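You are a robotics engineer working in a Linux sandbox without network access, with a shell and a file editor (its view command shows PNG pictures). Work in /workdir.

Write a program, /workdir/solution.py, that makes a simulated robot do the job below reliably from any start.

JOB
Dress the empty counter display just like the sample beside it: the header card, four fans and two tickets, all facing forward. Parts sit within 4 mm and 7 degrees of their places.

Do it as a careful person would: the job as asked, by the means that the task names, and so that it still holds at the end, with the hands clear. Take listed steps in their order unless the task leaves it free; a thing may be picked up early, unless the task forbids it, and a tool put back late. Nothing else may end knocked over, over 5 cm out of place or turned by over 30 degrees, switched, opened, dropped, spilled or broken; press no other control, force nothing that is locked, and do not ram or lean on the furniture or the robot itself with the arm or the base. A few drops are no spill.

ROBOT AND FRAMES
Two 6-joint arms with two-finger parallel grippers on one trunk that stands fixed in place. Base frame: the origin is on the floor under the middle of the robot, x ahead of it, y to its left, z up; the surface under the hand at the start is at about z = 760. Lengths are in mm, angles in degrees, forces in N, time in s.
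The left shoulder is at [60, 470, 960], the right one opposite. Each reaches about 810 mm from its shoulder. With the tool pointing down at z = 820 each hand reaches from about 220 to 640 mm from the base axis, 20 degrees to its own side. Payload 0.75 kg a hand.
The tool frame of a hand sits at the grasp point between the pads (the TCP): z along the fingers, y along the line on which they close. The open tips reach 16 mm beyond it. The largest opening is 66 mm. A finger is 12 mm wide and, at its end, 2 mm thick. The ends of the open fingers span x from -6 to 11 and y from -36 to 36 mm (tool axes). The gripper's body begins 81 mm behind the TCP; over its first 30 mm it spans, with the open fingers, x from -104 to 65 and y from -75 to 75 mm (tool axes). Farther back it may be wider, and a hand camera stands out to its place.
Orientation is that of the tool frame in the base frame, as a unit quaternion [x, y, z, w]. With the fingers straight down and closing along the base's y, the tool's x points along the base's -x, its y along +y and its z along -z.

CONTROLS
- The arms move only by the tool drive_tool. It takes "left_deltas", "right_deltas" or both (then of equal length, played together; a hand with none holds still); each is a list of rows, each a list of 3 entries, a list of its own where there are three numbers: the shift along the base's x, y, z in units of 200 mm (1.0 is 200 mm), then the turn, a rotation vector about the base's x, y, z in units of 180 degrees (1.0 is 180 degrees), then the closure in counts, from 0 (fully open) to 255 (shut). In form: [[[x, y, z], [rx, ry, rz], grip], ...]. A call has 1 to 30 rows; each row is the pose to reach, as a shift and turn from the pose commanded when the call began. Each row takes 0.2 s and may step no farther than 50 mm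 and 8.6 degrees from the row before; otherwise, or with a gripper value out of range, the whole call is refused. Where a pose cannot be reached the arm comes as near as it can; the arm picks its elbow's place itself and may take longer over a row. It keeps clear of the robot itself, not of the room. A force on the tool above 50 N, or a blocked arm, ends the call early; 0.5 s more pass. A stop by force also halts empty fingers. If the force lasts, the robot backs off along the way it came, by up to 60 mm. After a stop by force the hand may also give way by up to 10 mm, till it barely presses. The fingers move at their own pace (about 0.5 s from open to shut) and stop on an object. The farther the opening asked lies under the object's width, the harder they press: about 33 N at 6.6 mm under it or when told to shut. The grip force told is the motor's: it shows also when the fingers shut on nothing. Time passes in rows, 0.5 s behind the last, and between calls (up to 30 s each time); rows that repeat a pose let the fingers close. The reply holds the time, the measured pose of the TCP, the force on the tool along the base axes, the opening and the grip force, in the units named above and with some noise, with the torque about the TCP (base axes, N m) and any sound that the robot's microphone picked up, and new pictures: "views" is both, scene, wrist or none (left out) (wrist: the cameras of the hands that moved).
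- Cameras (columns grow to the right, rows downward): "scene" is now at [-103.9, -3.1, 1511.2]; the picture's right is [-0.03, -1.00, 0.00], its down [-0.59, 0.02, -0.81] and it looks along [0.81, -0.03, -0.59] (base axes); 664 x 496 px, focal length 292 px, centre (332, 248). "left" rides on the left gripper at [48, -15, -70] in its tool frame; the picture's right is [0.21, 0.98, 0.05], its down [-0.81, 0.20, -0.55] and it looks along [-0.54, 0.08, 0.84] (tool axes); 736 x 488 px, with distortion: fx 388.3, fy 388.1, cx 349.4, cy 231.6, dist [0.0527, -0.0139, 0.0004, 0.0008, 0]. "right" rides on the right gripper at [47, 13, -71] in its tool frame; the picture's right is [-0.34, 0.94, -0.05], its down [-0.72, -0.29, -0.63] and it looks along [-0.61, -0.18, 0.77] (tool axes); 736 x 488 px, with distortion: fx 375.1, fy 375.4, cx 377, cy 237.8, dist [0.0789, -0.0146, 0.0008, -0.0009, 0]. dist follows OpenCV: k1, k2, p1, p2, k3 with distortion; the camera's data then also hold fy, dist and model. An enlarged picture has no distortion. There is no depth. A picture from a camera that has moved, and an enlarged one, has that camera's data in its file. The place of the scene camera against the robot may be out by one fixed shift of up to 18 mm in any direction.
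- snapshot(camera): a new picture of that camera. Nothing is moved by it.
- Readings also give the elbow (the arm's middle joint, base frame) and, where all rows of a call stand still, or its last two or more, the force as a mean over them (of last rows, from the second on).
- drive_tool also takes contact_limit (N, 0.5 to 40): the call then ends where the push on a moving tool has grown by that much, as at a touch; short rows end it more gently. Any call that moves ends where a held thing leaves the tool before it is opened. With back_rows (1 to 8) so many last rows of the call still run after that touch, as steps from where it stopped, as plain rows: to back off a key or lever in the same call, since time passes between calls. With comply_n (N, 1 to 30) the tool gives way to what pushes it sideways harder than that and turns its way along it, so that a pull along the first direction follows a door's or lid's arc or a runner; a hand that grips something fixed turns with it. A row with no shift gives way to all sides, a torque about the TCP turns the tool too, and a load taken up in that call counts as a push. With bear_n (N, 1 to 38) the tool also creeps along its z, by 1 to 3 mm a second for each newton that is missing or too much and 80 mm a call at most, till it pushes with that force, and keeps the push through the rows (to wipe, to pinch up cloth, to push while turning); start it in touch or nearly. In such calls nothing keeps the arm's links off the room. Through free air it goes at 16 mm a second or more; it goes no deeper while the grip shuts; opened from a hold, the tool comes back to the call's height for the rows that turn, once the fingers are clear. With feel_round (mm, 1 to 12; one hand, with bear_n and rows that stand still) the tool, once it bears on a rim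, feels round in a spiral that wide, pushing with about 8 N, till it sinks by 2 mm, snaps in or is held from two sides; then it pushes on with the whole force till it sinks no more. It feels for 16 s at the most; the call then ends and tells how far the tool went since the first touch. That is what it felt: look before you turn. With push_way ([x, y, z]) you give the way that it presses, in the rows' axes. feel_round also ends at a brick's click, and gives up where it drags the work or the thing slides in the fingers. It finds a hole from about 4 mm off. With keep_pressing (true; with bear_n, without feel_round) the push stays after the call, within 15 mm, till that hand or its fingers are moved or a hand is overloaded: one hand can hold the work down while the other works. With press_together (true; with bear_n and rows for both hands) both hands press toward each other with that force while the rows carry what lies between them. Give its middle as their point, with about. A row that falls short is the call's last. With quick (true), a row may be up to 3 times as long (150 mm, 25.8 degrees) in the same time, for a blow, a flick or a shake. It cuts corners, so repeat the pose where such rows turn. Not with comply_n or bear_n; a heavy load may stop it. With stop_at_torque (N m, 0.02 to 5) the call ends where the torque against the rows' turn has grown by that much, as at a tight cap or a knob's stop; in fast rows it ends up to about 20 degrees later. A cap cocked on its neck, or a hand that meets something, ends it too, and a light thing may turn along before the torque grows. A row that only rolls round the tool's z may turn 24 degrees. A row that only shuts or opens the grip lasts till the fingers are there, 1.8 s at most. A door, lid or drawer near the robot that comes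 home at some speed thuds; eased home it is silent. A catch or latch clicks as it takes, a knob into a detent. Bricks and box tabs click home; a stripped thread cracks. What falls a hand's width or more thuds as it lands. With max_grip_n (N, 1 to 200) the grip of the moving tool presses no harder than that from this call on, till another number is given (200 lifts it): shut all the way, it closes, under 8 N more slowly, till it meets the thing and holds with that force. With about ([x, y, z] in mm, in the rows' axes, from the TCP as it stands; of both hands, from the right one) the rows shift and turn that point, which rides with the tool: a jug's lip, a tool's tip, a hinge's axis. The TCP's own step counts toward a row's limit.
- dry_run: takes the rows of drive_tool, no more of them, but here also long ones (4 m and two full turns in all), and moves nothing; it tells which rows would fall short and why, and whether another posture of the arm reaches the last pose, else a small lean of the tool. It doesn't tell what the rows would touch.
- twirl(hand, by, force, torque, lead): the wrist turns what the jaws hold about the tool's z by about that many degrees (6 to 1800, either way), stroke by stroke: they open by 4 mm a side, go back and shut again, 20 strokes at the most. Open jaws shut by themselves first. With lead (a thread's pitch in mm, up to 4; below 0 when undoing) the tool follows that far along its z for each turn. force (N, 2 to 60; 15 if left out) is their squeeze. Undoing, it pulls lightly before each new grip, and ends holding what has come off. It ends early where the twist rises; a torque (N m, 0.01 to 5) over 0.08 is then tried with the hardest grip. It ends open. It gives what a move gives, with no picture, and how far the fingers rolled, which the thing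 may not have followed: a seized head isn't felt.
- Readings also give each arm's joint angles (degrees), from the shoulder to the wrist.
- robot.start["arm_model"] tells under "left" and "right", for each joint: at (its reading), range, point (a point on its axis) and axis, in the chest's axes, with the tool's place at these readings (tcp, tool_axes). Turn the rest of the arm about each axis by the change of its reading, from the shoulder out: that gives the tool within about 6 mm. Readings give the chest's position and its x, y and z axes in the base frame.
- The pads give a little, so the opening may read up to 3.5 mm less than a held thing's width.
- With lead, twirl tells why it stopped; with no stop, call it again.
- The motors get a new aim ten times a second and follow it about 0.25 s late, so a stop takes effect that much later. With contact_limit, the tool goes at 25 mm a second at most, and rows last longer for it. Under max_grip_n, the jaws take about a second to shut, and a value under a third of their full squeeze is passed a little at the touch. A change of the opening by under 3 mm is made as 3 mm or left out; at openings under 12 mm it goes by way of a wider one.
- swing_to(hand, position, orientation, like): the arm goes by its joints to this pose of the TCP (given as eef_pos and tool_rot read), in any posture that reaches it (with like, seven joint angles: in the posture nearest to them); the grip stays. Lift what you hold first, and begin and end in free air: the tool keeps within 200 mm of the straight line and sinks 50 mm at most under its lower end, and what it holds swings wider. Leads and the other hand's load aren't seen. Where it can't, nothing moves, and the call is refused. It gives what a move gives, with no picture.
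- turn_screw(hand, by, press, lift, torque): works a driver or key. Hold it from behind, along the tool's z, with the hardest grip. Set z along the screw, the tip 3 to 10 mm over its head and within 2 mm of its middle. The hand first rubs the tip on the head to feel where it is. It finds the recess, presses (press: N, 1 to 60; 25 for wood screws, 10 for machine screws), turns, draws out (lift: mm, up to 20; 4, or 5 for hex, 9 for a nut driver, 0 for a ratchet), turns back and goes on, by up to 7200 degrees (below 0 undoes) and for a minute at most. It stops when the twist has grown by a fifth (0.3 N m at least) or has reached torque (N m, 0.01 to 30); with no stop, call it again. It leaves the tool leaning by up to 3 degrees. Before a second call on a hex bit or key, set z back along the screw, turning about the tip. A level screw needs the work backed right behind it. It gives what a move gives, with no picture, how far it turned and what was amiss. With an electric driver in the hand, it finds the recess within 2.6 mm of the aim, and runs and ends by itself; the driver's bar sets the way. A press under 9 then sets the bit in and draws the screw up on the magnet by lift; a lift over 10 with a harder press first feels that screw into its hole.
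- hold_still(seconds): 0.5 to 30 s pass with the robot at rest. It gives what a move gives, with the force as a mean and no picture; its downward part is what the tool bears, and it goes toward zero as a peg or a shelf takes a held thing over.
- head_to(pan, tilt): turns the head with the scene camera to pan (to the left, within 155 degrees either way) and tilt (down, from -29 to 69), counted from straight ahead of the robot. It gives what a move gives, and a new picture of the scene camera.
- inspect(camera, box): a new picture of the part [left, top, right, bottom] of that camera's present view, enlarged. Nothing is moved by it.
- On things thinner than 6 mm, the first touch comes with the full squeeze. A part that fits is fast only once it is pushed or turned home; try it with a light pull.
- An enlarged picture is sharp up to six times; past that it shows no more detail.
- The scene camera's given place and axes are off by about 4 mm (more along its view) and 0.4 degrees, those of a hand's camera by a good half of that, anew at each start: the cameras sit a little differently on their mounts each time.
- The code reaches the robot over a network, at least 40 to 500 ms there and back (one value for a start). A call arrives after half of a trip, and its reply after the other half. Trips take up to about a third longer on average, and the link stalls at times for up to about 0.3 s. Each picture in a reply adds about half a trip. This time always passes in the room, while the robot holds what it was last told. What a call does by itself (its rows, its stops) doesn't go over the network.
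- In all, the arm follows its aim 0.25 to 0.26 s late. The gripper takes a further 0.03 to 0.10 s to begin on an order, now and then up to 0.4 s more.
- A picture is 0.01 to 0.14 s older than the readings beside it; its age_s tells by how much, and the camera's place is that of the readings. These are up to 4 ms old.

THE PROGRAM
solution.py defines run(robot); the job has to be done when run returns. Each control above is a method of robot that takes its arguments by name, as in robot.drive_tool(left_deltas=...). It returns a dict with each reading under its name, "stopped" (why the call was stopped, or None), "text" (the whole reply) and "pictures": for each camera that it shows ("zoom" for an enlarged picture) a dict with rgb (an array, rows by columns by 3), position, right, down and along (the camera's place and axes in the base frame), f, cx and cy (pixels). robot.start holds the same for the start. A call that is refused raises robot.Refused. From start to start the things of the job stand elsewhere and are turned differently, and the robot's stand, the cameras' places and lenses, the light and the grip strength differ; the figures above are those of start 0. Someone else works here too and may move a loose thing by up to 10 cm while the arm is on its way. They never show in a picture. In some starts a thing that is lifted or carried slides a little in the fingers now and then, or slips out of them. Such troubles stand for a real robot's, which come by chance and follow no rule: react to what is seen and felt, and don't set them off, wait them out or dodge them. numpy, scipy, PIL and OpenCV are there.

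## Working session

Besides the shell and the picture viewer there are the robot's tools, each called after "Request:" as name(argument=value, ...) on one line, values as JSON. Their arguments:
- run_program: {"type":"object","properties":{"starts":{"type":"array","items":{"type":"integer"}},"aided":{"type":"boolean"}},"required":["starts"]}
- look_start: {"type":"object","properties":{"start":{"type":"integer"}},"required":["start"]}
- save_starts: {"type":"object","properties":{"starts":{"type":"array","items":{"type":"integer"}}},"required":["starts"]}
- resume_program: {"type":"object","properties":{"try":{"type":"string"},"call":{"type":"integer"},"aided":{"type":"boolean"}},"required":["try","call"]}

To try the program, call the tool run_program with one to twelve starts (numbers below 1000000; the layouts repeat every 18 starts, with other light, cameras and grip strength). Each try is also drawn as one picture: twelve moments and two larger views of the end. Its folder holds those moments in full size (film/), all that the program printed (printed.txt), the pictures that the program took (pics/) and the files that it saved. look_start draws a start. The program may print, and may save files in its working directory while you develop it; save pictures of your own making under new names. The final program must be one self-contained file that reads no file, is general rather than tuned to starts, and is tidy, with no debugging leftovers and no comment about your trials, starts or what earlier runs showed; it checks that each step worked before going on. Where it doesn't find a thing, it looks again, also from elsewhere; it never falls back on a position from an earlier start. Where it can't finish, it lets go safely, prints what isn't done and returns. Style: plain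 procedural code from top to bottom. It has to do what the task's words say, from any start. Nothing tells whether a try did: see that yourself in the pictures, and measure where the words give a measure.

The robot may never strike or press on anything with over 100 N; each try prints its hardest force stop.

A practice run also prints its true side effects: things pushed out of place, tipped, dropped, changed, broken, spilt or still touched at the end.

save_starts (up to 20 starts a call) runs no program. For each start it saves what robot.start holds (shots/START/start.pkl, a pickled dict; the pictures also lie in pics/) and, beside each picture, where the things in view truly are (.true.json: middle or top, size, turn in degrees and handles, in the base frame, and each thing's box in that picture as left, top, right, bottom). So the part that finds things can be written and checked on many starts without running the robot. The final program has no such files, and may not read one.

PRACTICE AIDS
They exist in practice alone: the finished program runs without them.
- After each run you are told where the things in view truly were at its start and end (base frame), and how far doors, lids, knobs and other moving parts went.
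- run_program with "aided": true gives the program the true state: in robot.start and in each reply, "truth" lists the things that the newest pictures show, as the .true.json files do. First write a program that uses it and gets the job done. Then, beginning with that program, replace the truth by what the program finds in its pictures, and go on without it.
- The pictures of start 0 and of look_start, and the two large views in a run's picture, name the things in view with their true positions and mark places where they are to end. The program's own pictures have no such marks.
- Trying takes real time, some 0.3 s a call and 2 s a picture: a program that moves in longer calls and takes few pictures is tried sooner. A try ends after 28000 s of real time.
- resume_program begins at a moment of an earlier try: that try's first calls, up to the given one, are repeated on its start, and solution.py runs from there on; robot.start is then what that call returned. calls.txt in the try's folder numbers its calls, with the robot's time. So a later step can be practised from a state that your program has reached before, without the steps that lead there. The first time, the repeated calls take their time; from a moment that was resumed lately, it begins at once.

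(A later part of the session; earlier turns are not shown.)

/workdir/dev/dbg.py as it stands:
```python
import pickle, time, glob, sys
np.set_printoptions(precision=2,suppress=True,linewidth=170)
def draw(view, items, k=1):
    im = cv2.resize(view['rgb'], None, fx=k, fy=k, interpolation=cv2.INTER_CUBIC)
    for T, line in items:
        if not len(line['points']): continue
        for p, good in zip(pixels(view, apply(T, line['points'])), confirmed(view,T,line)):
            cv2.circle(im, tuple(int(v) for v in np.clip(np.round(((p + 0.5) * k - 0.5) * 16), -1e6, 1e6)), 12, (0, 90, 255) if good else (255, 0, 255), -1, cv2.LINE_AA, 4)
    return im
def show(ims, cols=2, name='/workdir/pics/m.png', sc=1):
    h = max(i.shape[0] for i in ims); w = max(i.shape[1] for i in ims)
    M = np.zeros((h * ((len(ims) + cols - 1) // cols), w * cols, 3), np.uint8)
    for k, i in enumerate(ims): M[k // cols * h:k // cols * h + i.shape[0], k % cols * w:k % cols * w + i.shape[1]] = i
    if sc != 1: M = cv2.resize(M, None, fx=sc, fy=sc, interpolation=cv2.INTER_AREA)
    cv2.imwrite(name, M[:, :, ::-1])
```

```bash
cd /workdir && cat src/c_edges.py src/d_room.py
```

```text
# ---------------------------------------------------------------- matching shapes to the edges in a picture


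def to_lab(rgb):
    rgb = np.asarray(rgb, np.float32) / 255
    return cv2.cvtColor(rgb.reshape(-1, 1, 3), cv2.COLOR_RGB2Lab).reshape(rgb.shape)


def make_view(picture, camera):
    """A picture freed of distortion, with the camera's frame as it was read."""
    rgb = np.ascontiguousarray(picture['rgb'], np.uint8)
    f, centre = picture['f'], np.array([picture['cx'], picture['cy']]) - 0.5
    if picture.get('dist') is not None:
        plain = np.array([[f, 0, centre[0]], [0, f, centre[1]], [0, 0, 1]])
        lens = plain.copy()
        lens[1, 1] = picture.get('fy', f)
        maps = cv2.initUndistortRectifyMap(lens, np.asarray(picture['dist'], float), None, plain,
                                           rgb.shape[1::-1], cv2.CV_32FC1)
        rgb = cv2.remap(rgb, *maps, cv2.INTER_CUBIC, borderMode=cv2.BORDER_REPLICATE)
    axes = Rotation.from_matrix(np.column_stack([picture['right'], picture['down'], picture['along']])).as_matrix()
    return {'camera': camera, 'rgb': rgb, 'lab': cv2.GaussianBlur(to_lab(rgb), (0, 0), 0.7), 'f': f,
            'centre': centre, 'size': np.array(rgb.shape[1::-1]), 'read': pose(axes, picture['position'])}


def pixels(view, points):
    """Where points given in the camera's frame fall in the picture."""
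    return view['centre'] + view['f'] * points[..., :2] / np.maximum(points[..., 2:], 1.0)


def normals(view, T, points, directions):
    d = pixels(view, apply(T, points + 0.1 * directions)) - pixels(view, apply(T, points))
    return d[:, ::-1] * [1, -1] / (norm(d, axis=1)[:, None] + 1e-12)


def cast(bodies, rays, up):
    """Depth and rough colour seen along rays (x/z, y/z); bodies are pairs of solids and their frame in the camera."""
    depth = np.full(len(rays), np.inf)
    rgb = np.tile(np.array(BENCH_COLOUR, float), (len(rays), 1))
    directions = np.column_stack([rays, np.ones(len(rays))])
    for solids, T in bodies:
        back = inv(T)
        own_up = unit(back[:3, :3] @ up)
        for s in solids:
            corners = apply(T, s['points'])
            if corners[:, 2].max() < 1:
                continue
            near = np.arange(len(rays))
            if corners[:, 2].min() > 1:
                flat = corners[:, :2] / corners[:, 2:]
                (x0, y0), (x1, y1) = flat.min(0), flat.max(0)
                near = np.flatnonzero((rays[:, 0] >= x0) & (rays[:, 0] <= x1) & (rays[:, 1] >= y0) & (rays[:, 1] <= y1))
            if not len(near):
                continue
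            faces = s['planes'][:, :3]
            slope = directions[near] @ (faces @ back[:3, :3]).T + 1e-12
            t = -(faces @ back[:3, 3] + s['planes'][:, 3]) / slope
            entries = np.where(slope < 0, t, -np.inf)
            entry = entries.max(1)
            hit = (entry < np.where(slope > 0, t, np.inf).min(1)) & (entry > 0) & (entry < depth[near])
            light = np.clip(faces[entries.argmax(1)[hit]] @ own_up, -0.3, 1)[:, None]
            depth[near[hit]] = entry[hit]
            rgb[near[hit]] = s['colour'] + light * (s['lit'] - s['colour'])
    return depth, rgb


def outline(view, solids, T, others=(), gap=5.0, margin=0):
    """Points on those edges of a shape that should show in the view, with the change of colour across each."""
    a = np.concatenate([s['points'][s['edges'][:, 0]] for s in solids])
    b = np.concatenate([s['points'][s['edges'][:, 1]] for s in solids])
    counts = np.minimum(norm(pixels(view, apply(T, a)) - pixels(view, apply(T, b)), axis=1) / gap + 0.6, 200).astype(int)
    edge = np.repeat(np.arange(len(a)), counts)
    along = (np.arange(len(edge)) - np.repeat(np.cumsum(counts) - counts, counts) + 0.5) / counts[edge]
    points = a[edge] + (b - a)[edge] * along[:, None]
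    directions = (b - a)[edge] / norm((b - a)[edge], axis=1)[:, None]
    ahead = apply(T, points)
    uv = pixels(view, ahead)
    inside = (ahead[:, 2] > 15) & (uv > 2 - margin).all(1) & (uv < view['size'] - 3 + margin).all(1)
    points, directions, distance, uv = points[inside], directions[inside], ahead[inside, 2], uv[inside]
    if not len(points):
        return {'points': points, 'directions': directions, 'steps': points}
    across = 0.4 * normals(view, T, points, directions)
    rays = (np.concatenate([uv + across, uv - across]) - view['centre']) / view['f']
    depth, rgb = cast([(solids, T), *others], rays, view['read'][2, :3])
    sides = to_lab(np.nan_to_num(rgb)).reshape(2, -1, 3)
    steps = sides[0] - sides[1]
    shown = (~np.isnan(rgb[:, 0]).reshape(2, -1).any(0) & (norm(steps, axis=1) > 11)
             & (np.abs(depth.reshape(2, -1).min(0) - distance) < 4 * distance / view['f'] + 0.5))
    return {'points': points[shown], 'directions': directions[shown],
            'steps': steps[shown] / norm(steps[shown], axis=1)[:, None]}


def thinned(line, count):
    keep = np.unique(np.linspace(0, len(line['points']) - 1, min(count, len(line['points']))).astype(int))
    return {key: values[keep] for key, values in line.items()}


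def nearest_edges(view, T, line, reach):
    """For each outline point: its normal, and the weight and offset of the best like edge along it."""
    uv = pixels(view, apply(T, line['points']))
    n = normals(view, T, line['points'], line['directions'])
    offsets = np.arange(-np.ceil(2 * reach) - 2, np.ceil(2 * reach) + 3) / 2
    profile = 0
    for aside in (-1.5, 0, 1.5):
        at = ((uv + aside * n[:, ::-1] * [1, -1])[:, None] + offsets[:, None] * n[:, None]).astype(np.float32)
        profile += cv2.remap(view['lab'], at[..., 0], at[..., 1], cv2.INTER_LINEAR, borderMode=cv2.BORDER_REPLICATE) / 3
    slope = np.einsum('nkc,nc->nk', profile[:, 2:] - profile[:, :-2], line['steps'])
    before, here, after, offsets = slope[:, :-2], slope[:, 1:-1], slope[:, 2:], offsets[2:-2]
    weight = np.where((here >= before) & (here > after) & (here > 1.5), here / (np.abs(here) + 5), 0)
    best = np.arange(len(uv)), (weight * np.exp(-0.7 * (offsets / reach) ** 2)).argmax(1)
    peak = 0.25 * (before - after)[best] / np.minimum((before - 2 * here + after)[best], -1e-6)
    return n, weight[best], offsets[best[1]] + np.clip(peak, -0.25, 0.25)


def confirmed(view, T, line):
    """Which outline points lie on a like edge of the picture."""
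    _, weight, offset = nearest_edges(view, T, line, 2)
    return (weight > 0.27) & (np.abs(offset) < 1.2)


def edge_field(view, cell):
    """The picture's colour gradients, of bounded length, in cells of so many pixels."""
    if ('field', cell) not in view:
        soft = cv2.GaussianBlur(view['lab'], (0, 0), 0.5 * cell)
        field = np.concatenate([cv2.Sobel(soft, cv2.CV_32F, 1, 0), cv2.Sobel(soft, cv2.CV_32F, 0, 1)], 2)[::cell, ::cell]
        view['field', cell] = field / (norm(field, axis=2, keepdims=True) + 40 / cell ** 0.5)
    return view['field', cell]


def slide(view, T, line, reach, cell):
    """The shift in the picture, within reach pixels, at which an outline fits best, and its score."""
    field, r = edge_field(view, cell), int(np.ceil(reach / cell))
    at = np.round(pixels(view, apply(T, line['points'])) / cell).astype(int)
    wanted = normals(view, T, line['points'], line['directions'])[:, :, None] * line['steps'][:, None]
    total = np.zeros((2 * r + 1, 2 * r + 1), np.float32)
    rows, columns = field.shape[:2]
    for (u, v), gradient in zip(at.tolist(), wanted.reshape(-1, 6).astype(np.float32)):
        u0, u1, v0, v1 = max(u - r, 0), min(u + r + 1, columns), max(v - r, 0), min(v + r + 1, rows)
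        if u0 < u1 and v0 < v1:
            total[v0 - v + r:v1 - v + r, u0 - u + r:u1 - u + r] += field[v0:v1, u0:u1] @ gradient
    v, u = np.unravel_index(total.argmax(), total.shape)
    return np.array([u - r, v - r]) * cell, total.max() / max(len(at), 1)


def refine(items, frames, x, spread, reaches):
    """Adjust parameters x, expected within spread of zero, till the outlines lie on the pictures' edges.

    items are pairs of a view and an outline; frames(x) gives for each the shape's frame in the camera.
    Returns x and its covariance.
    """
    x, prior = np.array(x, float), 1 / np.square(spread)
    for reach in reaches:
        now = np.array(frames(x))
        change = np.stack([(np.array(frames(x + d)) - now)[:, :3] * 1e3 for d in 1e-3 * np.eye(len(x))], -1)
        slopes, offsets, weights = [], [], []
        for (view, line), T, dT in zip(items, now, change):
            n, weight, offset = nearest_edges(view, T, line, reach)
            p = apply(T, line['points'])
            sideways = np.column_stack([n, -(n * p[:, :2]).sum(1) / p[:, 2]]) * view['f'] / p[:, 2:]
            lever = sideways[:, :, None] * np.column_stack([line['points'], np.ones(len(p))])[:, None]
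            slopes.append(lever.reshape(-1, 12) @ dT.reshape(12, -1))
            offsets.append(offset)
            weights.append(weight)
        slopes, offsets, weights = np.concatenate(slopes), np.concatenate(offsets), np.concatenate(weights)
        step = np.zeros(len(x))
        for width in reach / np.arange(1.0, 5.0):
            trust = 0.3 * weights / (1 + ((offsets - slopes @ step) / width) ** 2) ** 1.5
            information = slopes.T @ (slopes * trust[:, None]) + np.diag(prior)
            step = np.linalg.solve(information, slopes.T @ (trust * offsets) - x * prior)
        x += step
    return x, inv(information)


def on_level(view, camera, uv, z):
    """The point at height z that shows at a pixel."""
    ray = camera[:3, :3] @ np.r_[(uv - view['centre']) / view['f'], 1]
    return camera[:3, 3] + ray * (z - camera[2, 3]) / ray[2]


def distinct(places, count):
    """The best few of a list of (score, position, yaw, size) that differ from each other."""
    kept = []
    for place in sorted(places, key=lambda p: -p[0]):
        if len(kept) < count and all(norm(place[1] - p[1]) > 12 or abs((place[2] - p[2] + 180) % 360 - 180) > 10 for p in kept):
            kept.append(place)
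    return kept


def scan(view, camera, solids, stance, level, yaws, sizes):
    """Search a view for a shape that stands on the bench in a given stance, turned by one of the yaws.

    Returns the likeliest places, each as (score, frame, size).
    """
    def seen_at(at, yaw, size):
        return inv(camera) @ shift(*at) @ turn('z', yaw) @ scaled(size) @ stance

    def slid(line, at, yaw, size, reach, cell):
        offset, score = slide(view, seen_at(at, yaw, size), line, reach, cell)
        return score, on_level(view, camera, pixels(view, apply(inv(camera), at)) + offset, level), yaw, size

    anchors = [on_level(view, camera, np.array([u, v]), level)
               for u in range(64, view['size'][0] + 32, 120) for v in range(64, view['size'][1] + 32, 120)]
    rough, closer, places = [], [], []
    for yaw in yaws:
        line = thinned(outline(view, solids, seen_at(np.mean(anchors, axis=0), yaw, 1), margin=300), 120)
        rough += [slid(line, anchor, yaw, size, 64, 4) for anchor in anchors for size in sizes]
    for _, at, yaw, size in distinct(rough, 8):
        line = thinned(outline(view, solids, seen_at(at, yaw, size), margin=300), 200)
        for step in (2.5, 1.5, 0.8):
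            trials = [(yaw + d, size + k) for d in (-step, 0, step) for k in (-step / 150, 0, step / 150)
                      if min(sizes) - 0.012 < size + k < max(sizes) + 0.012]
            score, at, yaw, size = max((slid(line, at, *trial, 16, 2) for trial in trials), key=lambda p: p[0])
        closer.append((score, at, yaw, size))
    for _, at, yaw, size in distinct(closer, 3):
        def frames(x):
            return [seen_at(at + [x[0], x[1], 0], yaw + x[2], size + x[3] / 100)]

        line = outline(view, solids, frames(np.zeros(4))[0], margin=300)
        x, _ = refine([(view, line)], frames, np.zeros(4), [10, 10, 5, 1], (5, 4, 3, 2, 2))
        T = frames(x)[0]
        size += x[3] / 100
        places.append((slide(view, T, line, 0, 2)[1] * confirmed(view, T, line).mean(), camera @ T @ scaled(1 / size), size))
    return places


def colour_at(view, T, points):
    """The colour of the picture at points of a shape, leaving out the paler half of them."""
    u, v = np.clip(np.round(pixels(view, apply(T, points))), 0, view['size'] - 1).astype(int).T
    strength = norm(view['lab'][v, u, 1:], axis=1)
    return np.median(view['rgb'][v, u][strength >= np.median(strength)], axis=0)


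# ---------------------------------------------------------------- what is known, and the free room around it

W = {}

PLINTH_BLOCKS = [(-140, 140, -55, 55, 0, 12), (-140, 140, -55, -33, 0, 26), (-125, 125, -22, 14, 0, 40),
                 (-126, 126, 37, 51, 0, 40)]
BLOCKS = {'plinth': PLINTH_BLOCKS,
          'rest': [(-110, 110, -55, 55, 0, 10), (-100, 100, 27, 53, 0, 34), (-90, 90, -45, -31, 0, 22)],
          'card': [(-120, 120, -2, 2, 0, 235)],
          'ticket': [(-22.5, 22.5, -1, 1, 0, 42)],
          'fan': [(-20, 20, -12, 12, 0, 118), (-28, 28, -30, 30, 130, 160), (-19, 19, -30, 30, 118, 172)],
          'sample': PLINTH_BLOCKS + [(-127, 127, -34, 44, 125, 185), (-119, 119, -16, 44, 0, 130),
                                     (-89, 89, -39, -37, 0, 54), (-120, 120, 40, 48, 0, 247),
                                     (-75, 75, 40, 50, 240, 295)]}
SURROUNDINGS = {'cartons left of the sample': (-700, -165, -115, 100, 0, 265),
                'bin behind the plinth': (60, 720, 110, 500, 0, 130),
                'post at the end of the bench': (865, 945, 130, 400, 0, 900)}
OWN_BODY = [(-300, 195, -700, 700, 0, 840), (-40, 160, 370, 570, 0, 1010), (-40, 160, -570, -370, 0, 1010)]


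def gripper_balls(opening):
    """Balls (x, y, z, radius) that fill the gripper, in the tool frame."""
    balls = [(x, y, -97, 17) for x in (-10, 20) for y in np.linspace(-60, 60, 7)]
    balls += [(x, y, z, 17) for x, z in ((-75, -97), (-90, -97), (-75, -120), (-90, -120), (-45, -125)) for y in (-7, 7)]
    balls += [(49, y, -73, 12) for y in (-12, 12)] + [(0, 0, z, 36) for z in (-135, -165, -200)]
    for s in (3, 8, 14, 20, 27, 35, 45, 56, 70):
        r = max(1 + 0.12 * s, 2.5)
        balls += [(x, k * (opening / 2 + 1 + 0.12 * s), TIP[2] - s, r) for k in (1, -1)
                  for x in np.linspace(r - 4 - 0.145 * s, 9 + 0.28 * s - r, 3)]
    return np.array(balls)


def part_balls(name):
    """Balls that fill a part, in its own frame."""
    if kind(name) == 'fan':
        balls = [(x, 0, z, 14) for x in (-8, 8) for z in range(12, 118, 16)] + [(0, y, 145, 31) for y in (-10, 10)]
    else:
        x0, x1, _, half, _, top = BLOCKS[kind(name)][0]
        count = 11 if name == 'card' else 5
        balls = [(x, 0, z, half) for x in np.linspace(x0, x1, count) for z in np.linspace(0, top, count)]
    return np.array(balls) * W['size']


def carried(T, balls):
    """Balls moved by one frame or by each of an array of frames."""
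    centres = balls[:, :3] @ np.swapaxes(T[..., :3, :3], -1, -2) + T[..., None, :3, 3]
    return np.concatenate([centres, np.broadcast_to(balls[:, 3:], centres.shape[:-1] + (1,))], -1)


def arm_balls(hand, q, tool_balls):
    """Balls that fill forearm and tool at joint angles q, in the base frame."""
    elbow, wrist, T = arm_frames(hand, q)
    centres = elbow[..., None, :] + np.linspace(0, 0.88, 8)[:, None] * (wrist - elbow)[..., None, :]
    forearm = np.concatenate([centres, np.full(centres.shape[:-1] + (1,), 36.0)], -1)
    return np.concatenate([forearm, carried(T, tool_balls)], -2)


def hand_balls(hand):
    """Balls that fill a gripper as it is now and what it holds, in the tool frame."""
    balls = gripper_balls(W['reading'][hand + '_grip_width'])
    if W['held'][hand]:
        balls = np.concatenate([balls, carried(W['in hand'][hand], part_balls(W['held'][hand]))])
    return balls


def gap_to_blocks(balls, T, blocks):
    """The least gap between balls and the blocks of a thing that stands at T."""
    local = np.moveaxis((balls[..., :3] - T[:3, 3]) @ T[:3, :3], -1, 0).astype(np.float32)
    nearest = np.inf
    for block in np.reshape(blocks, (-1, 3, 2)).tolist():
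        beyond = [np.maximum(low - v, v - high) for v, (low, high) in zip(local, block)]
        inside = np.minimum(np.maximum.reduce(beyond), 0)
        nearest = np.minimum(nearest, np.sqrt(sum(np.maximum(d, 0) ** 2 for d in beyond)) + inside)
    return (nearest - balls[..., 3]).min(-1)


def gap_to_thing(balls, name, T):
    return gap_to_blocks(balls, T, np.array(BLOCKS[kind(name)]) * W['size'])


def gap_to_room(balls, frames, skip=()):
    """The least gap between balls and the bench, its surroundings and the things at the given frames."""
    gaps = [(balls[..., 2] - balls[..., 3]).min(-1) - W['level'], gap_to_blocks(balls, np.eye(4), OWN_BODY),
            gap_to_blocks(balls, frames['sample'], list(SURROUNDINGS.values()))]
    return np.min(gaps + [gap_to_thing(balls, name, T) for name, T in frames.items() if name not in skip], axis=0)


def gap_between(a, b):
    """The least gap between balls a (one set or many) and balls b."""
    squares = (a[..., :3] ** 2).sum(-1)[..., None] + (b[:, :3] ** 2).sum(-1) - 2 * a[..., :3] @ b[:, :3].T
    return (np.sqrt(np.maximum(squares, 0)) - a[..., 3:] - b[:, 3]).min((-1, -2))
```

```bash
cd /workdir && cat src/e_motion.py src/f_sight.py
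```

```text
# ---------------------------------------------------------------- moving the arms

PARK = {hand: np.radians([SIDE[hand] * 30, -45, 110, 0, 100, 0]) for hand in HANDS}
PLAY = np.radians([0.2, 1.2, 0.5, 0.3, 0.3, 0.3])
WIDE_OPEN = 66.0


def joints(hand):
    """The arm's true joint angles: its readings with the calibration and the latest correction by sight."""
    return W['q'][hand] + W['offset'][hand] + W['trim'][hand]


def tool(hand):
    return forward(hand, joints(hand))


def tool_as_read(hand):
    return pose(Rotation.from_quat(W['reading'][hand + '_tool_rot']).as_matrix(), W['reading'][hand + '_eef_pos'])


def note(reply):
    W['reading'] = reply
    for hand in HANDS:
        W['q'][hand] = inverse(hand, tool_as_read(hand))
        if W['held'][hand]:
            W['frames'][W['held'][hand]] = tool(hand) @ W['in hand'][hand]


def drive(hand, aims, pace=35.0, **options):
    """Send the motors' aim through a list of joint angles, by at most pace mm a row."""
    steps = [W['aim'][hand]]
    for aim in aims:
        way = forward(hand, np.linspace(steps[-1], aim, 9))
        distance, angle = 8 * np.max([apart(A, B) for A, B in zip(way, way[1:])], axis=0)
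        count = int(max(distance / pace, angle / 7.5, np.degrees(np.abs(aim - steps[-1]).max()) / 9)) + 1
        steps += list(np.linspace(steps[-1], aim, count + 1)[1:])
    for first in range(1, len(steps), 30):
        start = forward(hand, W['aim'][hand])
        rows = [[((T[:3, 3] - start[:3, 3]) / 200).tolist(), (untwist(T @ inv(start))[3:] / 180).tolist(), W['grip'][hand]]
                for T in forward(hand, steps[first:first + 30])]
        reply = W['robot'].drive_tool(**{hand + '_deltas': rows}, **options)
        note(reply)
        W['aim'][hand] = steps[first:first + 30][-1]
        if reply['stopped'] or 'out of reach' in reply['text']:
            W['aim'][hand] = W['q'][hand]
            log('STOP', reply['stopped'], [l for l in reply['text'].split('\n') if 'out of reach' in l])  #D
            raise Setback(reply['stopped'] or f'the {hand} arm fell short')


def follow(hand, path, pace=35.0, free=True):
    """Move through true joint angles.

    A joint only moves once its aim leads it by enough to beat friction and weight.  That lead is kept for
    each joint and direction, added to the aim and, in free air, learnt anew from where the joint comes to rest.
    """
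    wanted = np.array([joints(hand), *path]) - W['offset'][hand] - W['trim'][hand]
    lead, aims = W['lead'][hand], []
    for before, after in zip(wanted, wanted[1:]):
        side = (after > before).astype(int), np.arange(6)
        if not aims:
            aims.append(before + lead[side])
        aims.append(after + lead[side])
    drive(hand, aims + aims[-1:], pace)
    missed = np.clip(wanted[-1] - W['q'][hand], -0.02, 0.02) * free
    trace(hand, wanted, lead)  #D
    if np.abs(wanted[-1] - wanted[0]).max() > np.radians(3):
        lead += missed
    else:
        lead[side] += missed
        width = np.clip(lead[1] - lead[0], 0.3 * PLAY, 4 * PLAY)
        lead[1 - side[0], side[1]] = lead[side] + np.where(side[0], -width, width)


def glide(hand, T, pace=20.0, free=True):
    """Move the tool along a straight line."""
    start = tool(hand)
    distance, angle = apart(start, T)
    shares = np.linspace(0, 1, int(max(distance / 15, angle / 5)) + 2)[1:]
    path = inverse(hand, np.array([between(start, T, t) for t in shares]))
    if joint_room(path).min() < -4:
        raise Setback(f'the {hand} arm cannot reach that far')
    follow(hand, path, pace, free)


def settle(hand, T, within=1.0, tries=4):
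    """Move the tool to a frame, and correct till it is there."""
    for _ in range(tries):
        distance, angle = apart(tool(hand), T)
        if distance < within and angle < within / 2:
            break
        glide(hand, T)


def standing():
    """The frames of the things that no hand holds."""
    return {name: T for name, T in W['frames'].items() if name not in W['held'].values()}


def route(hand, goal, margin):
    """Joint angles through which the arm gets to a goal, keeping a margin from all else."""
    start, own, frames = joints(hand), hand_balls(hand), standing()
    other = arm_balls(OTHER[hand], joints(OTHER[hand]), hand_balls(OTHER[hand]))

    def gap(q):
        balls = arm_balls(hand, q, own)
        return np.minimum(gap_to_room(balls, frames), gap_between(balls, other))

    ends = np.array([start, goal])
    end_gaps, end_tools = gap(ends), forward(hand, ends)

    def clear(q):
        away = norm(forward(hand, q)[:, None, :3, 3] - end_tools[:, :3, 3], axis=2)
        return gap(q) >= np.minimum((end_gaps - 3 + 0.15 * away).min(1), margin)

    random = np.random.default_rng(0)
    nodes = [inverse(hand, shift(0, 0, up) @ T @ shift(0, 0, -back))
             for T in end_tools for up, back in ((0, 50), (0, 120), (60, 0), (130, 0), (60, 50), (130, 80))]
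    nodes += [PARK[hand]] + [start + t * (goal - start) + np.radians(random.normal([0, -20, 0, 0, 0, 0], [20, 20, 20, 30, 20, 30]))
                             for t in random.random(90)]
    nodes = np.array(nodes)
    nodes = np.concatenate([ends, nodes[(joint_room(nodes) > 0) & clear(nodes)]])
    lengths = norm((nodes[:, None] - nodes) * [1, 1, 1, 0.6, 0.6, 0.5], axis=2) + 0.3
    checked = np.zeros(lengths.shape, bool)
    for _ in range(400):
        after = dijkstra(lengths, indices=1, return_predecessors=True)[1]
        if after[0] < 0:
            break
        chain = [0]
        while chain[-1] != 1:
            chain.append(after[chain[-1]])
        for i, j in zip(chain, chain[1:]):
            if not checked[i, j] and not clear(np.linspace(nodes[i], nodes[j], int(lengths[i, j] * 30))).all():
                lengths[i, j] = lengths[j, i] = 0
                break
            checked[i, j] = True
        else:
            return nodes[chain[1:]]
    raise Setback(f'the {hand} arm finds no free way')


def travel(hand, goal, margin=25.0):
    """Move through free air to true joint angles."""
    for q in route(hand, goal, margin):
        follow(hand, [q])
    W['trim'][hand] = np.zeros(6)
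    note(W['reading'])


def park(hand):
    if np.abs(joints(hand) - PARK[hand]).max() > np.radians(12):
        travel(hand, PARK[hand])


def set_opening(hand, opening, **options):
    """Open or shut the fingers; returns the opening reached."""
    W['grip'][hand] = int(round(255 * (1 - min(opening, WIDE_OPEN) / WIDE_OPEN)))
    drive(hand, [W['aim'][hand]] * 2, **options)
    return W['reading'][hand + '_grip_width']


def clear_the_view():
    """Lift both hands and draw them back, before anything is known of the bench."""
    for hand in HANDS:
        T = tool(hand)
        T[2, 3] = max(T[2, 3], 1100)
        while joint_room(inverse(hand, T)) < 0 and norm((T[:3, 3] - SHOULDER[hand])[:2]) > 200:
            T[:2, 3] += 5 * unit((SHOULDER[hand] - T[:3, 3])[:2])
        follow(hand, [inverse(hand, T)])
        follow(hand, [PARK[hand]])
        T = forward(hand, W['aim'][hand])
        note(W['robot'].swing_to(hand=hand, position=T[:3, 3].tolist(),
                                 orientation=Rotation.from_matrix(T[:3, :3]).as_quat().tolist()))


# ---------------------------------------------------------------- measuring things and arms by sight

WOBBLE = {'plinth': 0.03, 'rest': 0.03, 'sample': 0.03, 'fan': 1.0, 'card': 1.5, 'ticket': 3.0}


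def middle(name):
    """The middle of a thing, in its own frame."""
    blocks = np.reshape(BLOCKS[kind(name)], (-1, 3, 2))
    return (blocks.min((0, 2)) + blocks.max((0, 2))) / 2 * W['size']


def corners(name, T):
    return apply(T @ scaled(W['size']), np.concatenate([box(*block) for block in BLOCKS[kind(name)]]))


def seat(name, plinth=None):
    """The frame in which a part is to end."""
    return (W['frames']['plinth'] if plinth is None else plinth) @ shift(*SEATS[name][:3, 3] * W['size'])


def hand_view(hand):
    view = make_view(W['robot'].snapshot(camera=hand)['pictures'][hand], hand)
    W['q'][hand] = view['q'] = inverse(hand, view['read'] @ inv(W['on tool'][hand]))
    view['trim'] = W['trim'][hand]
    return view


def scene_view(points, border=25):
    """An enlarged picture from the scene camera that takes in the points and a border (mm) round them."""
    wide = W['wide view']
    ahead = apply(inv(camera_frame(wide)), points)
    uv = pixels(wide, ahead)
    span = np.ptp(uv, axis=0) + 2 * border * wide['f'] / ahead[:, 2].min()
    half = wide['size'] / 2 * np.clip((span / wide['size']).max(), 1 / 6, 0.9)
    centre = np.clip((uv.min(0) + uv.max(0)) / 2, half, wide['size'] - half)
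    area = [int(v) for v in np.r_[centre - half, centre + half]]
    return make_view(W['robot'].inspect(camera='scene', box=area)['pictures']['zoom'], 'scene')


def camera_frame(view, turned=0.0, mount=0.0):
    """Where a view's camera truly was; turned and mount are trial changes to the arm's joints and the mount."""
    camera = view['camera']
    on_mount = twist(W['mount'][camera] + mount)
    if camera == 'scene':
        return view['read'] @ on_mount
    return forward(camera, view['q'] + W['offset'][camera] + view['trim'] + turned) @ W['on tool'][camera] @ on_mount


def in_view(view, name):
    return inv(camera_frame(view)) @ W['frames'][name] @ scaled(W['size'])


def outlines(view, names, margin=0):
    """The outlines of the named things, as far as other things and the hands leave them in sight."""
    bodies = {name: (W['shapes'][name], in_view(view, name)) for name in W['frames']}
    for hand in HANDS:
        T = inv(W['on tool'][hand] @ twist(W['mount'][hand])) if hand == view['camera'] else inv(camera_frame(view)) @ tool(hand)
        bodies[hand] = (gripper_shape(W['reading'][hand + '_grip_width']), T)
    lines = {name: outline(view, *bodies[name], [body for key, body in bodies.items() if key != name], margin=margin)
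             for name in names}
    return {name: line for name, line in lines.items() if len(line['points']) >= 6}


def align(view, names, reach, rolls=(0,), nearer=(0,)):
    """Set a hand view's trim roughly: by the turn of the camera that best brings the things onto the picture."""
    camera = camera_frame(view)
    lines = [(in_view(view, name), thinned(line, 150)) for name, line in outlines(view, names, reach / 2).items()]
    if not lines:
        return
    line = {'points': np.concatenate([apply(T, line['points']) for T, line in lines]),
            'directions': np.concatenate([line['directions'] @ T[:3, :3].T for T, line in lines]),
            'steps': np.concatenate([line['steps'] for _, line in lines])}
    best = np.eye(4)
    for share, cell in ((1, 4), (0.4, 2)):
        trials = [turn('z', roll * share) @ shift(0, 0, -d * share) @ best for roll in rolls for d in nearer]
        (offset, _), best = max(((slide(view, T, line, reach * share, cell), T) for T in trials), key=lambda t: t[0][1])
        best = twist(np.degrees([0, 0, 0, -offset[1], offset[0], 0]) / (1.15 * view['f'])) @ best
    hand = view['camera']
    q = view['q'] + W['offset'][hand]
    view['trim'] = inverse(hand, camera @ inv(best) @ inv(camera) @ forward(hand, q + view['trim'])) - q


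def adjust(views, doubt, rounds, slack=0.3, calibrating=False):
    """Fit the frames of things to the views, and with them each hand view's trim.

    doubt gives for each thing how far (mm) it may be from where it is thought to be, and slack how far
    (degrees) a joint may be from its calibrated reading.  When calibrating, the joints' offsets, the cameras'
    mounts, the things' size and the bench's level are fitted too.
    Returns for each view and thing which points of its outline are confirmed.
    """
    holder = {name: hand for hand, name in W['held'].items()}
    spreads = {('trim', i): [slack if view['camera'] in HANDS else 0] * 6 for i, view in enumerate(views)}
    for name, d in doubt.items():
        wobble, angle = WOBBLE[kind(name)], np.degrees(d / max(norm(middle(name)), 60))
        if name in holder:
            spreads[name] = [d, min(d, 0.7), d, min(angle, 3), angle, min(angle, 3)]
        else:
            spreads[name] = np.array([d, d, 0.1 + wobble / 4, wobble, wobble, angle]) * (d > 0)
    known = 1.0 if calibrating else 0.0
    spreads.update({('offset', hand): np.array([1, 0.5, 0.5, 3, 3, 3]) * known for hand in HANDS})
    spreads.update({('mount', hand): [0.5 * known] * 3 + [0.1 * known] * 3 for hand in HANDS})
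    spreads.update({('mount', 'scene'): [10 * known] * 3 + [0.4 * known] * 3, 'bench': [3 * known, 10 * known]})
    spread = np.concatenate(list(spreads.values()))
    free, cuts = spread > 0, np.cumsum([len(s) for s in spreads.values()])[:-1]
    was, in_hand = dict(W['frames']), dict(W['in hand'])
    size, level, offset, mount = W['size'], W['level'], dict(W['offset']), dict(W['mount'])

    def take_on(x):
        everything = np.zeros(len(spread))
        everything[free] = x
        value = dict(zip(spreads, np.split(everything, cuts)))
        W['size'], W['level'] = size + value['bench'][0] / 100, level + value['bench'][1]
        W['offset'] = {hand: offset[hand] + np.radians(value['offset', hand]) for hand in HANDS}
        W['mount'] = {camera: mount[camera] + value['mount', camera] for camera in mount}
        for i, view in enumerate(views):
            if view['camera'] in HANDS:
                W['trim'][view['camera']] = view['trim'] = np.radians(value['trim', i])
        for name in doubt:
            if name in holder:
                hand = holder[name]
                W['in hand'][hand] = shift(*PINCH) @ twist(value[name]) @ shift(*-PINCH) @ in_hand[hand]
                W['frames'][name] = tool(hand) @ W['in hand'][hand]
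            else:
                pivot = shift(*apply(was[name], middle(name) * (kind(name) == 'fan')))
                W['frames'][name] = shift(0, 0, W['level'] - level) @ pivot @ twist(value[name]) @ inv(pivot) @ was[name]

    def frames(x):
        take_on(x)
        cameras = [inv(camera_frame(view)) for view in views]
        things = {name: W['frames'][name] @ scaled(W['size']) for name in doubt}
        return [cameras[i] @ things[name] for i, name in lines]

    x = np.zeros(len(spread))
    x[:6 * len(views)] = np.degrees([view.get('trim', np.zeros(6)) for view in views]).ravel()
    x = x[free]
    for reaches in rounds:
        take_on(x)
        lines = {(i, name): line for i, view in enumerate(views) for name, line in outlines(view, doubt).items()}
        if not lines:
            return {}
        x, W['cov'] = refine([(views[i], line) for (i, _), line in lines.items()], frames, x, spread[free], reaches)
    seen = {(i, name): confirmed(views[i], T, line) for ((i, name), line), T in zip(lines.items(), frames(x))}
    snapshot_fit(views, lines, seen)  #D
    return seen


def share_seen(seen, *keys):
    """The share of confirmed outline points, for a thing's name, a view's number or both."""
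    points = [ok for pair, ok in seen.items() if all(key in pair for key in keys)]
    return np.concatenate(points).mean() if points else 0.0
```

```bash
cd /workdir && cat src/g_survey.py src/h_plan.py dev/z_debug.py dev/e7.py dev/env.py
```

```text
# ---------------------------------------------------------------- finding the things

ON_ITS_SIDE = shift(0, 0, 24.7) @ turn('y', 86.8) @ shift(0, 0, -86.7)
ON_ITS_BACK = shift(0, 0, 23.5) @ turn('x', -81.5) @ shift(0, 0, -78)
FAN_STANCES = [stance @ turn('z', half) for stance in (ON_ITS_SIDE, ON_ITS_BACK) for half in (0, 180)]
CARD_STANCES = [shift(0, 0, 9.6) @ turn('x', lean) for lean in (-1.4, 1.4)]
FACING_US = range(-135, -44, 3)


def part_colour(view, name, T):
    """The colour that a fan's head or a ticket's margin shows in a view, for the part at frame T."""
    ahead = inv(camera_frame(view)) @ T @ scaled(W['size'])
    if kind(name) == 'ticket':
        points = [(x, -1, z) for x in range(-19, 20, 2) for z in range(20, 40, 2)]
    else:
        x, _, z = inv(ahead)[:3, 3] - [0, 0, 145]
        points = [(28 * np.cos(a), y, 145 + 28 * np.sin(a)) for a in np.arctan2(z, x) + np.linspace(-0.6, 0.6, 7)
                  for y in range(-10, 19, 4)]
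    return colour_at(view, ahead, points)


def likeness(a, b):
    """1 for two colours of the same hue, falling toward 0."""
    one, two = (complex(*to_lab(colour)[1:]) for colour in (a, b))
    return np.exp(-(np.angle(one * two.conjugate()) / 0.7) ** 2) * min(2 * abs(one) / (abs(two) + 1), 1)


def coloured_shape(name):
    colour = W['colours'][name]
    return fan_shape(colour * 135 / (colour @ [0.3, 0.6, 0.1])) if name in FANS else ticket_shape(colour * 175 / colour.max())


def bench_views():
    return [scene_view(np.add([(250, 0, 0), (720, 0, 260), (480, -300, 0), (480, 300, 0)], [0, y, W['level']]))
            for y in (-290, 110, 510)]


def candidates(name, views, stances, yaws):
    """Where a thing may be, likeliest first, as (score, frame, size)."""
    found = []
    sizes = [W['size']] if 'plinth' in W['frames'] else np.arange(0.88, 1.15, 0.035)
    for view, stance in itertools.product(views, stances):
        for score, T, size in scan(view, camera_frame(view), W['shapes'][name], stance, W['level'], yaws, sizes):
            like = 2 * likeness(part_colour(view, name, T), W['colours'][name]) if name in FANS else 1
            found.append((score * like, T, size))
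    return sorted(found, key=lambda f: -f[0])


def find(name, views, stances=(np.eye(4),)):
    """Find a thing in the views and make sure of it in a close view of its own, which is returned."""
    for _, T, _ in candidates(name, views, stances, range(0, 360, 8) if name in FANS else FACING_US)[:3]:
        view = scene_view(corners(name, T), 45)
        score, T, size = candidates(name, [view], [shift(*-T[:2, 3], -W['level']) @ T], range(-6, 7, 2))[0]
        log('find', name, round(score, 2), T[:3, 3], round(size, 3))  #D
        if score > (0.35 if 'plinth' not in W['frames'] else 0.2):
            if 'plinth' not in W['frames']:
                W['size'] = size
            W['frames'][name] = T
            return view
    raise Setback(f'the {name} is not to be seen')


def find_near(name, view, frames, reach):
    """Find a thing within reach (mm) of one of the given frames, at the same height."""
    W['frames'][name] = frames[len(frames) // 2]
    camera, best = camera_frame(view), (0.0, None)
    for line, T in itertools.product(outlines(view, [name]).values(), frames):
        ahead = inv(camera) @ T @ scaled(W['size'])
        offset, score = slide(view, ahead, line, reach * view['f'] / ahead[2, 3], 2)
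        T = pose(T[:3, :3], on_level(view, camera, pixels(view, ahead[:3, 3]) + offset, T[2, 3]))
        like = likeness(part_colour(view, name, T), W['colours'][name]) if name in W['colours'] else 1
        best = max(best, (score * like, T), key=lambda b: b[0])
    log('near', name, round(best[0], 2))  #D
    if best[0] < 0.08:
        raise Setback(f'the {name} is not to be seen')
    W['frames'][name] = best[1]


def find_rest_under_card():
    guess = W['frames']['card'] @ shift(0, -40 * W['size'], 0)
    guess = shift(*guess[:2, 3], W['level']) @ turn('z', np.degrees(np.arctan2(guess[1, 0], guess[0, 0])))
    view = scene_view(corners('rest', guess), 45)
    find_near('rest', view, [guess @ turn('z', a) for a in range(-8, 9)], 45)
    return view


def find_on_rest(name, view):
    find_near(name, view, [W['frames']['rest'] @ shift(*np.array([x, -38.3, 9.6]) * W['size']) for x in range(-72, 73, 4)], 2.5)


def survey():
    """Find all things with the scene camera, and read from the sample which colour belongs where."""
    views = bench_views()
    close = {name: find(name, views) for name in ('plinth', 'sample')}
    for name in FANS + TICKETS:
        W['colours'][name] = part_colour(close['sample'], name, seat(name, W['frames']['sample']))
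        W['shapes'][name] = coloured_shape(name)
    close.update({name: find(name, views, FAN_STANCES[:1]) for name in FANS})
    close['card'] = find('card', views, CARD_STANCES)
    close['rest'] = find_rest_under_card()
    for name in TICKETS:
        find_on_rest(name, close['rest'])
    return list(close.values())


def aimed_at(hand, point, direction, distance, roll):
    """The tool frame from which a hand's camera looks along a direction, with a point above the fingers in its picture."""
    z = unit(direction)
    x = unit(np.cross(z, [0, 0, 1]))
    camera = pose(np.column_stack([x, np.cross(z, x), z]), point - distance * z) @ turn('z', roll) @ turn('x', -12)
    return camera @ inv(W['on tool'][hand])


def calibration_postures(hand, count=5):
    """Postures well clear of everything, as unlike as can be, that each show a thing to the hand's camera."""
    random, postures = np.random.default_rng(1), []
    for name in ['plinth', 'plinth', 'sample' if hand == 'left' else 'rest'] * 300:
        point = apply(W['frames'][name], [0, -40, 30])
        direction = spin(2, random.uniform(-0.7, 0.7)) @ unit((point - SHOULDER[hand]) * [1, 0.6, 0]) - [0, 0, random.uniform(0.7, 3)]
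        postures.append(inverse(hand, aimed_at(hand, point, direction, random.uniform(240, 380), random.uniform(-75, 75))))
    postures = np.array([q for q in postures if joint_room(q) > 12 and 0.9 < q[2] < 2.4 and np.abs(q[[3, 5]]).max() < 2])
    postures = postures[gap_to_room(arm_balls(hand, postures, hand_balls(hand)), W['frames']) > 60]
    chosen = [postures[norm(postures - postures.mean(0), axis=1).argmin()]]
    while len(chosen) < count:
        chosen.append(postures[norm((postures[:, None] - chosen) * [2, 2, 2, 1, 1.5, 1], axis=2).min(1).argmax()])
    return chosen[:1] + sorted(chosen[1:], key=lambda q: q[3] + q[5])


def calibrate(scene_views):
    """Find the offsets of the arms' joints and of the cameras' mounts from views of the things on the bench."""
    views = []
    for hand in HANDS:
        for q in calibration_postures(hand):
            travel(hand, q, 50)
            views.append(hand_view(hand))
        travel(hand, PARK[hand], 50)
    keep('cal', (views, scene_views))  #D
    fit_calibration(views, scene_views)


def fit_mount(hand, views):
    """Find where a hand's camera sits from how the open fingertips show in its pictures."""
    def frames(x):
        return [inv(W['on tool'][hand] @ twist(x))] * len(views)

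    line = outline(views[0], fingertips_shape(W['reading'][hand + '_grip_width']), inv(W['on tool'][hand]))
    start = np.zeros(6)
    start[:2] = np.median([slide(view, inv(W['on tool'][hand]), line, 24, 2)[0] for view in views], axis=0) * -95 / views[0]['f']
    W['mount'][hand] = refine([(view, line) for view in views], frames, start, [2, 2, 2.5, 0.01, 0.01, 0.01], (12, 9, 6, 4, 3, 2))[0]
    log('mount', hand, W['mount'][hand], np.mean([confirmed(v, frames(W['mount'][hand])[0], line) for v in views]))  #D


def fit_calibration(views, scene_views):
    for hand in HANDS:
        fit_mount(hand, [view for view in views if view['camera'] == hand])
    good = []
    for view in views:
        align(view, W['frames'], 80, range(-12, 13, 3), (-24, -8, 8, 24))
        if share_seen(adjust([view], dict.fromkeys(W['frames'], 0), [(20, 16, 12, 9, 6, 4, 3)], slack=3)) > 0.3:
            good.append(view)
    adjust(good + scene_views, dict.fromkeys(W['frames'], 20), [(6, 4, 3), (3, 2, 2)], slack=0.15, calibrating=True)
    W['trim'] = {hand: np.zeros(6) for hand in HANDS}


def wake(robot):
    W.clear()
    W.update({'robot': robot, 'size': 1.0, 'level': 760.0, 'frames': {}, 'colours': {}, 'done': [], 'taken': set(), 'q': {},
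              'shapes': {'plinth': plinth_shape(), 'rest': rest_shape(), 'sample': sample_shape(), 'card': card_shape()},
              'mount': {camera: np.zeros(6) for camera in HANDS + ('scene',)}})
    for key, value in (('offset', np.zeros(6)), ('trim', np.zeros(6)), ('held', None), ('in hand', None), ('grip', 0)):
        W[key] = dict.fromkeys(HANDS, value)
    note(robot.start)
    W['aim'] = dict(W['q'])
    W['lead'] = {hand: np.array([-PLAY, PLAY]) for hand in HANDS}
    W['on tool'] = {hand: inv(tool_as_read(hand)) @ make_view(robot.start['pictures'][hand], hand)['read'] for hand in HANDS}


def turn_head(pan, tilt):
    W['wide view'] = make_view(W['robot'].head_to(pan=pan, tilt=tilt)['pictures']['scene'], 'scene')


# ---------------------------------------------------------------- choosing grips

SPARE_OPENING = {'card': 30.0, 'fan': 18.0, 'ticket': 16.0, 'plinth': 9.0}
SKEWS = {'card': (0, 8, -8, 16, -16, 22, -22), 'fan': (0, 12, -12, 24, -24), 'ticket': (0, 7, -7, 14, -14)}
HANDOVER_COST = 2.5
STAND_OFF = 55.0


def grips(name):
    """The ways to hold a thing: tool frames in the thing's frame, the widths gripped and what each costs."""
    if ('grips', kind(name)) in W:
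        return W['grips', kind(name)]
    ways = []
    for degrees in range(-90, 91, 15 if name == 'card' else 10):
        sin, cos = np.sin(np.radians(degrees)), np.cos(np.radians(degrees))
        if kind(name) == 'fan' and abs(degrees) <= 50:
            for k, z in itertools.product((1, -1), (60, 80, 100)):
                ways.append(((4 * k, 0, z), (k * cos, 0, sin), 1, 24, abs(z - 90) / 40))
                ways.append(((0, k, z), (0, k * cos, sin), 0, 39.8, abs(z - 90) / 40))
        elif kind(name) == 'ticket' and abs(degrees) <= 60:
            ways += [((x, 0, 32), (sin, 0, -cos), 1, 2, abs(x) / 30) for x in (-12, 0, 12) if x * degrees <= 0]
        elif name == 'card':
            places = [(x, 213) for x in (-98, -50, 0, 50, 98) if abs(degrees) <= 45 and x * degrees <= 0]
            places += [(-98 * np.sign(degrees), z) for z in (100, 140, 180, 212) if abs(degrees) >= 45]
            ways += [((x, 0, z), (sin, 0, -cos), 1, 4, abs(x) / 100) for x, z in places]
        elif name == 'plinth' and 30 <= degrees <= 80:
            ways += [(SEATS[fan][:3, 3] + [0, 0, 17], (0, cos, -sin), 0, 51.5, abs(SEATS[fan][0, 3]) / 100) for fan in FANS]
    found = []
    for (point, along, axis, width, cost), flip in itertools.product(ways, (1, -1)):
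        closing = flip * np.eye(3)[axis]
        G = pose(np.column_stack([np.cross(closing, along), closing, along]), np.array(point) * W['size']) @ shift(*-PINCH)
        if gap_to_thing(carried(G, gripper_balls(width * W['size'] + 9)), name, np.eye(4)) > (0 if name == 'plinth' else 2.5):
            found.append((G, width * W['size'], cost))
    W['grips', kind(name)] = [np.array(column) for column in zip(*found)]
    return W['grips', kind(name)]


def shortfall(value, enough, least, worst):
    """A cost that is 0 where a value is enough, grows to worst at the least that will do, and is endless below it."""
    return np.where(value < least, np.inf, worst * (np.maximum(enough - value, 0) / (enough - least)) ** 2)


def strain(hand, poses, openings, frames):
    """The cost of going through each row of an array of tool frames, from tight joints and narrow gaps."""
    q = inverse(hand, poses)
    costs = shortfall(joint_room(q).min(1), 20, 2, 3) + shortfall(np.degrees(q[..., 2].min(1)), 85, 42, 4)
    for opening in np.unique(openings):
        rows = np.isfinite(costs) & (openings == opening)
        if rows.any():
            costs[rows] += shortfall(gap_to_room(arm_balls(hand, q[rows], gripper_balls(opening)), frames).min(1), 14, 3, 3)
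    return costs


def with_way_out(T, lift):
    """Tool frames together with the frames straight behind and straight above them."""
    return np.stack([T, T @ shift(0, 0, -STAND_OFF), shift(0, 0, lift) @ T], 1)


def without(frames, name):
    return {key: T for key, T in frames.items() if key != name}


def skewed(G, degrees):
    return G @ shift(*PINCH) @ turn('x', degrees) @ shift(*-PINCH)


def pick_costs(name, hand, frames):
    """For each skew of the tool and each grip, the cost of taking a part where it is."""
    G, widths, _ = grips(name)
    return np.array([(skew / 12) ** 2 + strain(hand, with_way_out(frames[name] @ skewed(G, skew), 45),
                                               widths + SPARE_OPENING[kind(name)], without(frames, name))
                     for skew in SKEWS[kind(name)]])


def put_costs(name, hand, frames, G, widths):
    """For each grip, the cost of seating a part with it; dearer if the hand's camera cannot see the seat."""
    depth = SEAT_DEPTH[kind(name)]
    T = seat(name, frames['plinth']) @ G
    mouth = apply(seat(name, frames['plinth']), [0, -18 if name in FANS else 0, -5])
    x, _, z = (inv(T) @ np.r_[mouth, 1])[:, :3].T
    hidden = np.abs(np.degrees(np.arctan2(50 - x, z + 72)) - 33) > 30
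    return strain(hand, with_way_out(T, depth + 20), widths + 10, without(frames, name)) + 1.5 * hidden


def pair_costs(name, G, width):
    """The cost of each grip as the one that takes a part over from a hand that holds it with G."""
    others, widths, _ = grips(name)
    giver, gaps = carried(G, gripper_balls(width + 6)).astype(np.float32), np.zeros(len(others))
    for w in np.unique(widths):
        gaps[widths == w] = gap_between(carried(others[widths == w], gripper_balls(w + 6)).astype(np.float32), giver)
    return HANDOVER_COST + shortfall(gaps, 16, 4, 3) + np.maximum(others[:, :3, 2] @ G[:3, 2], 0)


def costs_to_go(name, frames, handovers):
    """For each hand and grip, the least cost of getting a part so held into its seat."""
    G, widths, costs = grips(name)
    if ('pairs', kind(name)) not in W:
        W['pairs', kind(name)] = np.array([pair_costs(name, *grip) for grip in zip(G, widths)])
    best = {hand: costs + put_costs(name, hand, frames, G, widths) for hand in HANDS}
    for _ in range(handovers):
        best = {hand: np.minimum(best[hand], costs + (W['pairs', kind(name)] + best[OTHER[hand]]).min(1)) for hand in HANDS}
    return best


def best_pick(name, frames):
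    """The cheapest way to begin on a part, as (cost, hand, grip number, skew)."""
    to_go, options = costs_to_go(name, frames, 2), []
    for hand in HANDS:
        costs = pick_costs(name, hand, frames) + to_go[hand]
        k, i = np.unravel_index(costs.argmin(), costs.shape)
        options.append((costs[k, i], hand, i, SKEWS[kind(name)][k]))
    return min(options)


def meeting(name, giver, G):
    """A frame of the held part in free air at which the other hand can take it with grip G, or None."""
    taker, held = OTHER[giver], inv(W['in hand'][giver])
    frames = np.tile(np.eye(4), (4000, 1, 1))
    frames[:, :3, :3] = Rotation.random(len(frames), 0).as_matrix()
    frames[:, :3, 3] = np.random.default_rng(0).uniform([240, -70, 1000], [380, 70, 1120], (len(frames), 3))
    frames = frames @ shift(*-(held[:3, 3] + G[:3, 3]) / 2)
    to_camera = (inv(frames) @ camera_frame(W['wide view'])[:, 3])[:, :3]
    to_camera /= norm(to_camera, axis=1)[:, None]
    costs = 3 * to_camera[:, 2] ** 2 if name in FANS else 4 * (1 + to_camera[:, 1]) ** 2
    costs += 0.0 if kind(name) == 'ticket' else 0.7 * (1 - frames[:, 2, 2])
    q = {hand: inverse(hand, np.stack([frames @ grip, frames @ grip @ shift(0, 0, -STAND_OFF - 15)], 1))
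         for hand, grip in ((giver, held), (taker, G))}
    for hand in HANDS:
        costs += shortfall(joint_room(q[hand]).min(1), 30, 8, 3) + shortfall(np.degrees(q[hand][:, 0, 2]), 85, 50, 3)
    costs += 0.25 * norm(q[giver][:, 0] - joints(giver), axis=1)
    for i in np.argsort(costs)[:60]:
        if np.isfinite(costs[i]) and all(gap_to_room(arm_balls(hand, q[hand][i], hand_balls(hand)), standing()).min() > 40
                                         for hand in HANDS):
            return frames[i]
    return None


import pickle, time, os, traceback
np.set_printoptions(precision=2, suppress=True, linewidth=200)
DBG = {'t0': time.time(), 'n': 0, 'log': [], 'save': True}
def log(*a):
    DBG['log'].append('%4.0f %4.0f %4.0f #%d ' % (time.time() - DBG['t0'], time.process_time(), W['reading']['clock'], DBG['n']) + ' '.join(str(x) for x in a).replace('np.float64', '').replace('np.float32', ''))
    if DBG['save']: open('dbg.txt', 'a').write(DBG['log'][-1] + '\n')
    else: print(DBG['log'][-1])
def slim(o):
    if isinstance(o, dict): return {k: slim(v) for k, v in o.items() if k not in ('robot', 'lab', 'shapes', 'pictures') and not (isinstance(k, tuple) and k[0] == 'field')}
    if isinstance(o, (list, tuple)): return [slim(v) for v in o]
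    return o
def keep(tag, data):
    if DBG['save']: pickle.dump((slim(W), slim(data)), open('k%03d_%s.pkl' % (DBG['n'], tag), 'wb'))
def draw_fit(view, items):
    im = view['rgb'].copy()
    for T, line in items:
        for p, good in zip(pixels(view, apply(T, line['points'])), confirmed(view, T, line)):
            cv2.circle(im, tuple(int(v) for v in np.clip(np.round(p * 16), -1e6, 1e6)), 12, (0, 90, 255) if good else (255, 0, 255), -1, cv2.LINE_AA, 4)
    return im
def snapshot_fit(views, lines, seen):
    log('  fit', ' '.join('%s/%s %.2f(%d)' % (views[i]['camera'][0], n[0] + n[-1], ok.mean(), len(ok)) for (i, n), ok in seen.items()) if len(set(n for _, n in seen)) < 4 else ' '.join('%.2f' % share_seen(seen, i) for i in range(len(views))))
    ims = [draw_fit(v, [(in_view(v, n), l) for (j, n), l in lines.items() if j == i]) for i, v in enumerate(views)]
    DBG['ims'] = ims
    if DBG['save']:
        for i, im in enumerate(ims): cv2.imwrite('fit%03d_%d.jpg' % (DBG['n'], i), im[:, :, ::-1], [1, 92])
    DBG['n'] += 1
def guarded(f):
    def run(robot):
        cv2.setNumThreads(1)
        try: f(robot)
        except Exception: log(traceback.format_exc()); print('EXC')
    return run
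def trace(hand, wanted, lead):
    e = forward(hand, W['q'][hand])[:3, 3] - forward(hand, wanted[-1])[:3, 3]
    if DBG['save']: open('trace.txt', 'a').write(f"{W['reading']['clock']:.0f} {hand[0]} step {np.degrees(wanted[-1]-wanted[0])} miss {np.degrees(wanted[-1]-W['q'][hand])} mm {e} w {np.degrees(lead[1]-lead[0])}\n")
@guarded
def run(robot):
    wake(robot); clear_the_view(); turn_head(5,48); log('parked')
    v=survey(); log('surveyed',W['colours'])
    calibrate(v); log('done',W['size'],W['level'],W['mount'],{h:np.degrees(o) for h,o in W['offset'].items()})
    for n,T in W['frames'].items(): log(n,apply(T,middle(n)))
import glob,json
for f in sorted(glob.glob('/workdir/src/*.py'))+['/workdir/dev/z_debug.py','/workdir/dev/dbg.py']: exec(compile(open(f).read(),f,'exec'))
DBG['save']=False
def loadpic(path):
    d=json.load(open(path[:-4]+'.json')); d['rgb']=cv2.imread(path)[:,:,::-1]; return d
def relab(o):
    if isinstance(o,dict):
        if 'rgb' in o and 'centre' in o: o['lab']=cv2.GaussianBlur(to_lab(o['rgb']),(0,0),0.7)
    elif isinstance(o,list):
        for v in o: relab(v)
def restore(path):
    w,data=pickle.load(open(glob.glob(path)[0],'rb')); W.clear(); W.update(w); relab(data)
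    W['shapes']={'plinth': plinth_shape(), 'rest': rest_shape(), 'sample': sample_shape(), 'card': card_shape()}
    for n,c in W['colours'].items(): W['shapes'][n]=coloured_shape(n)
    return data
```

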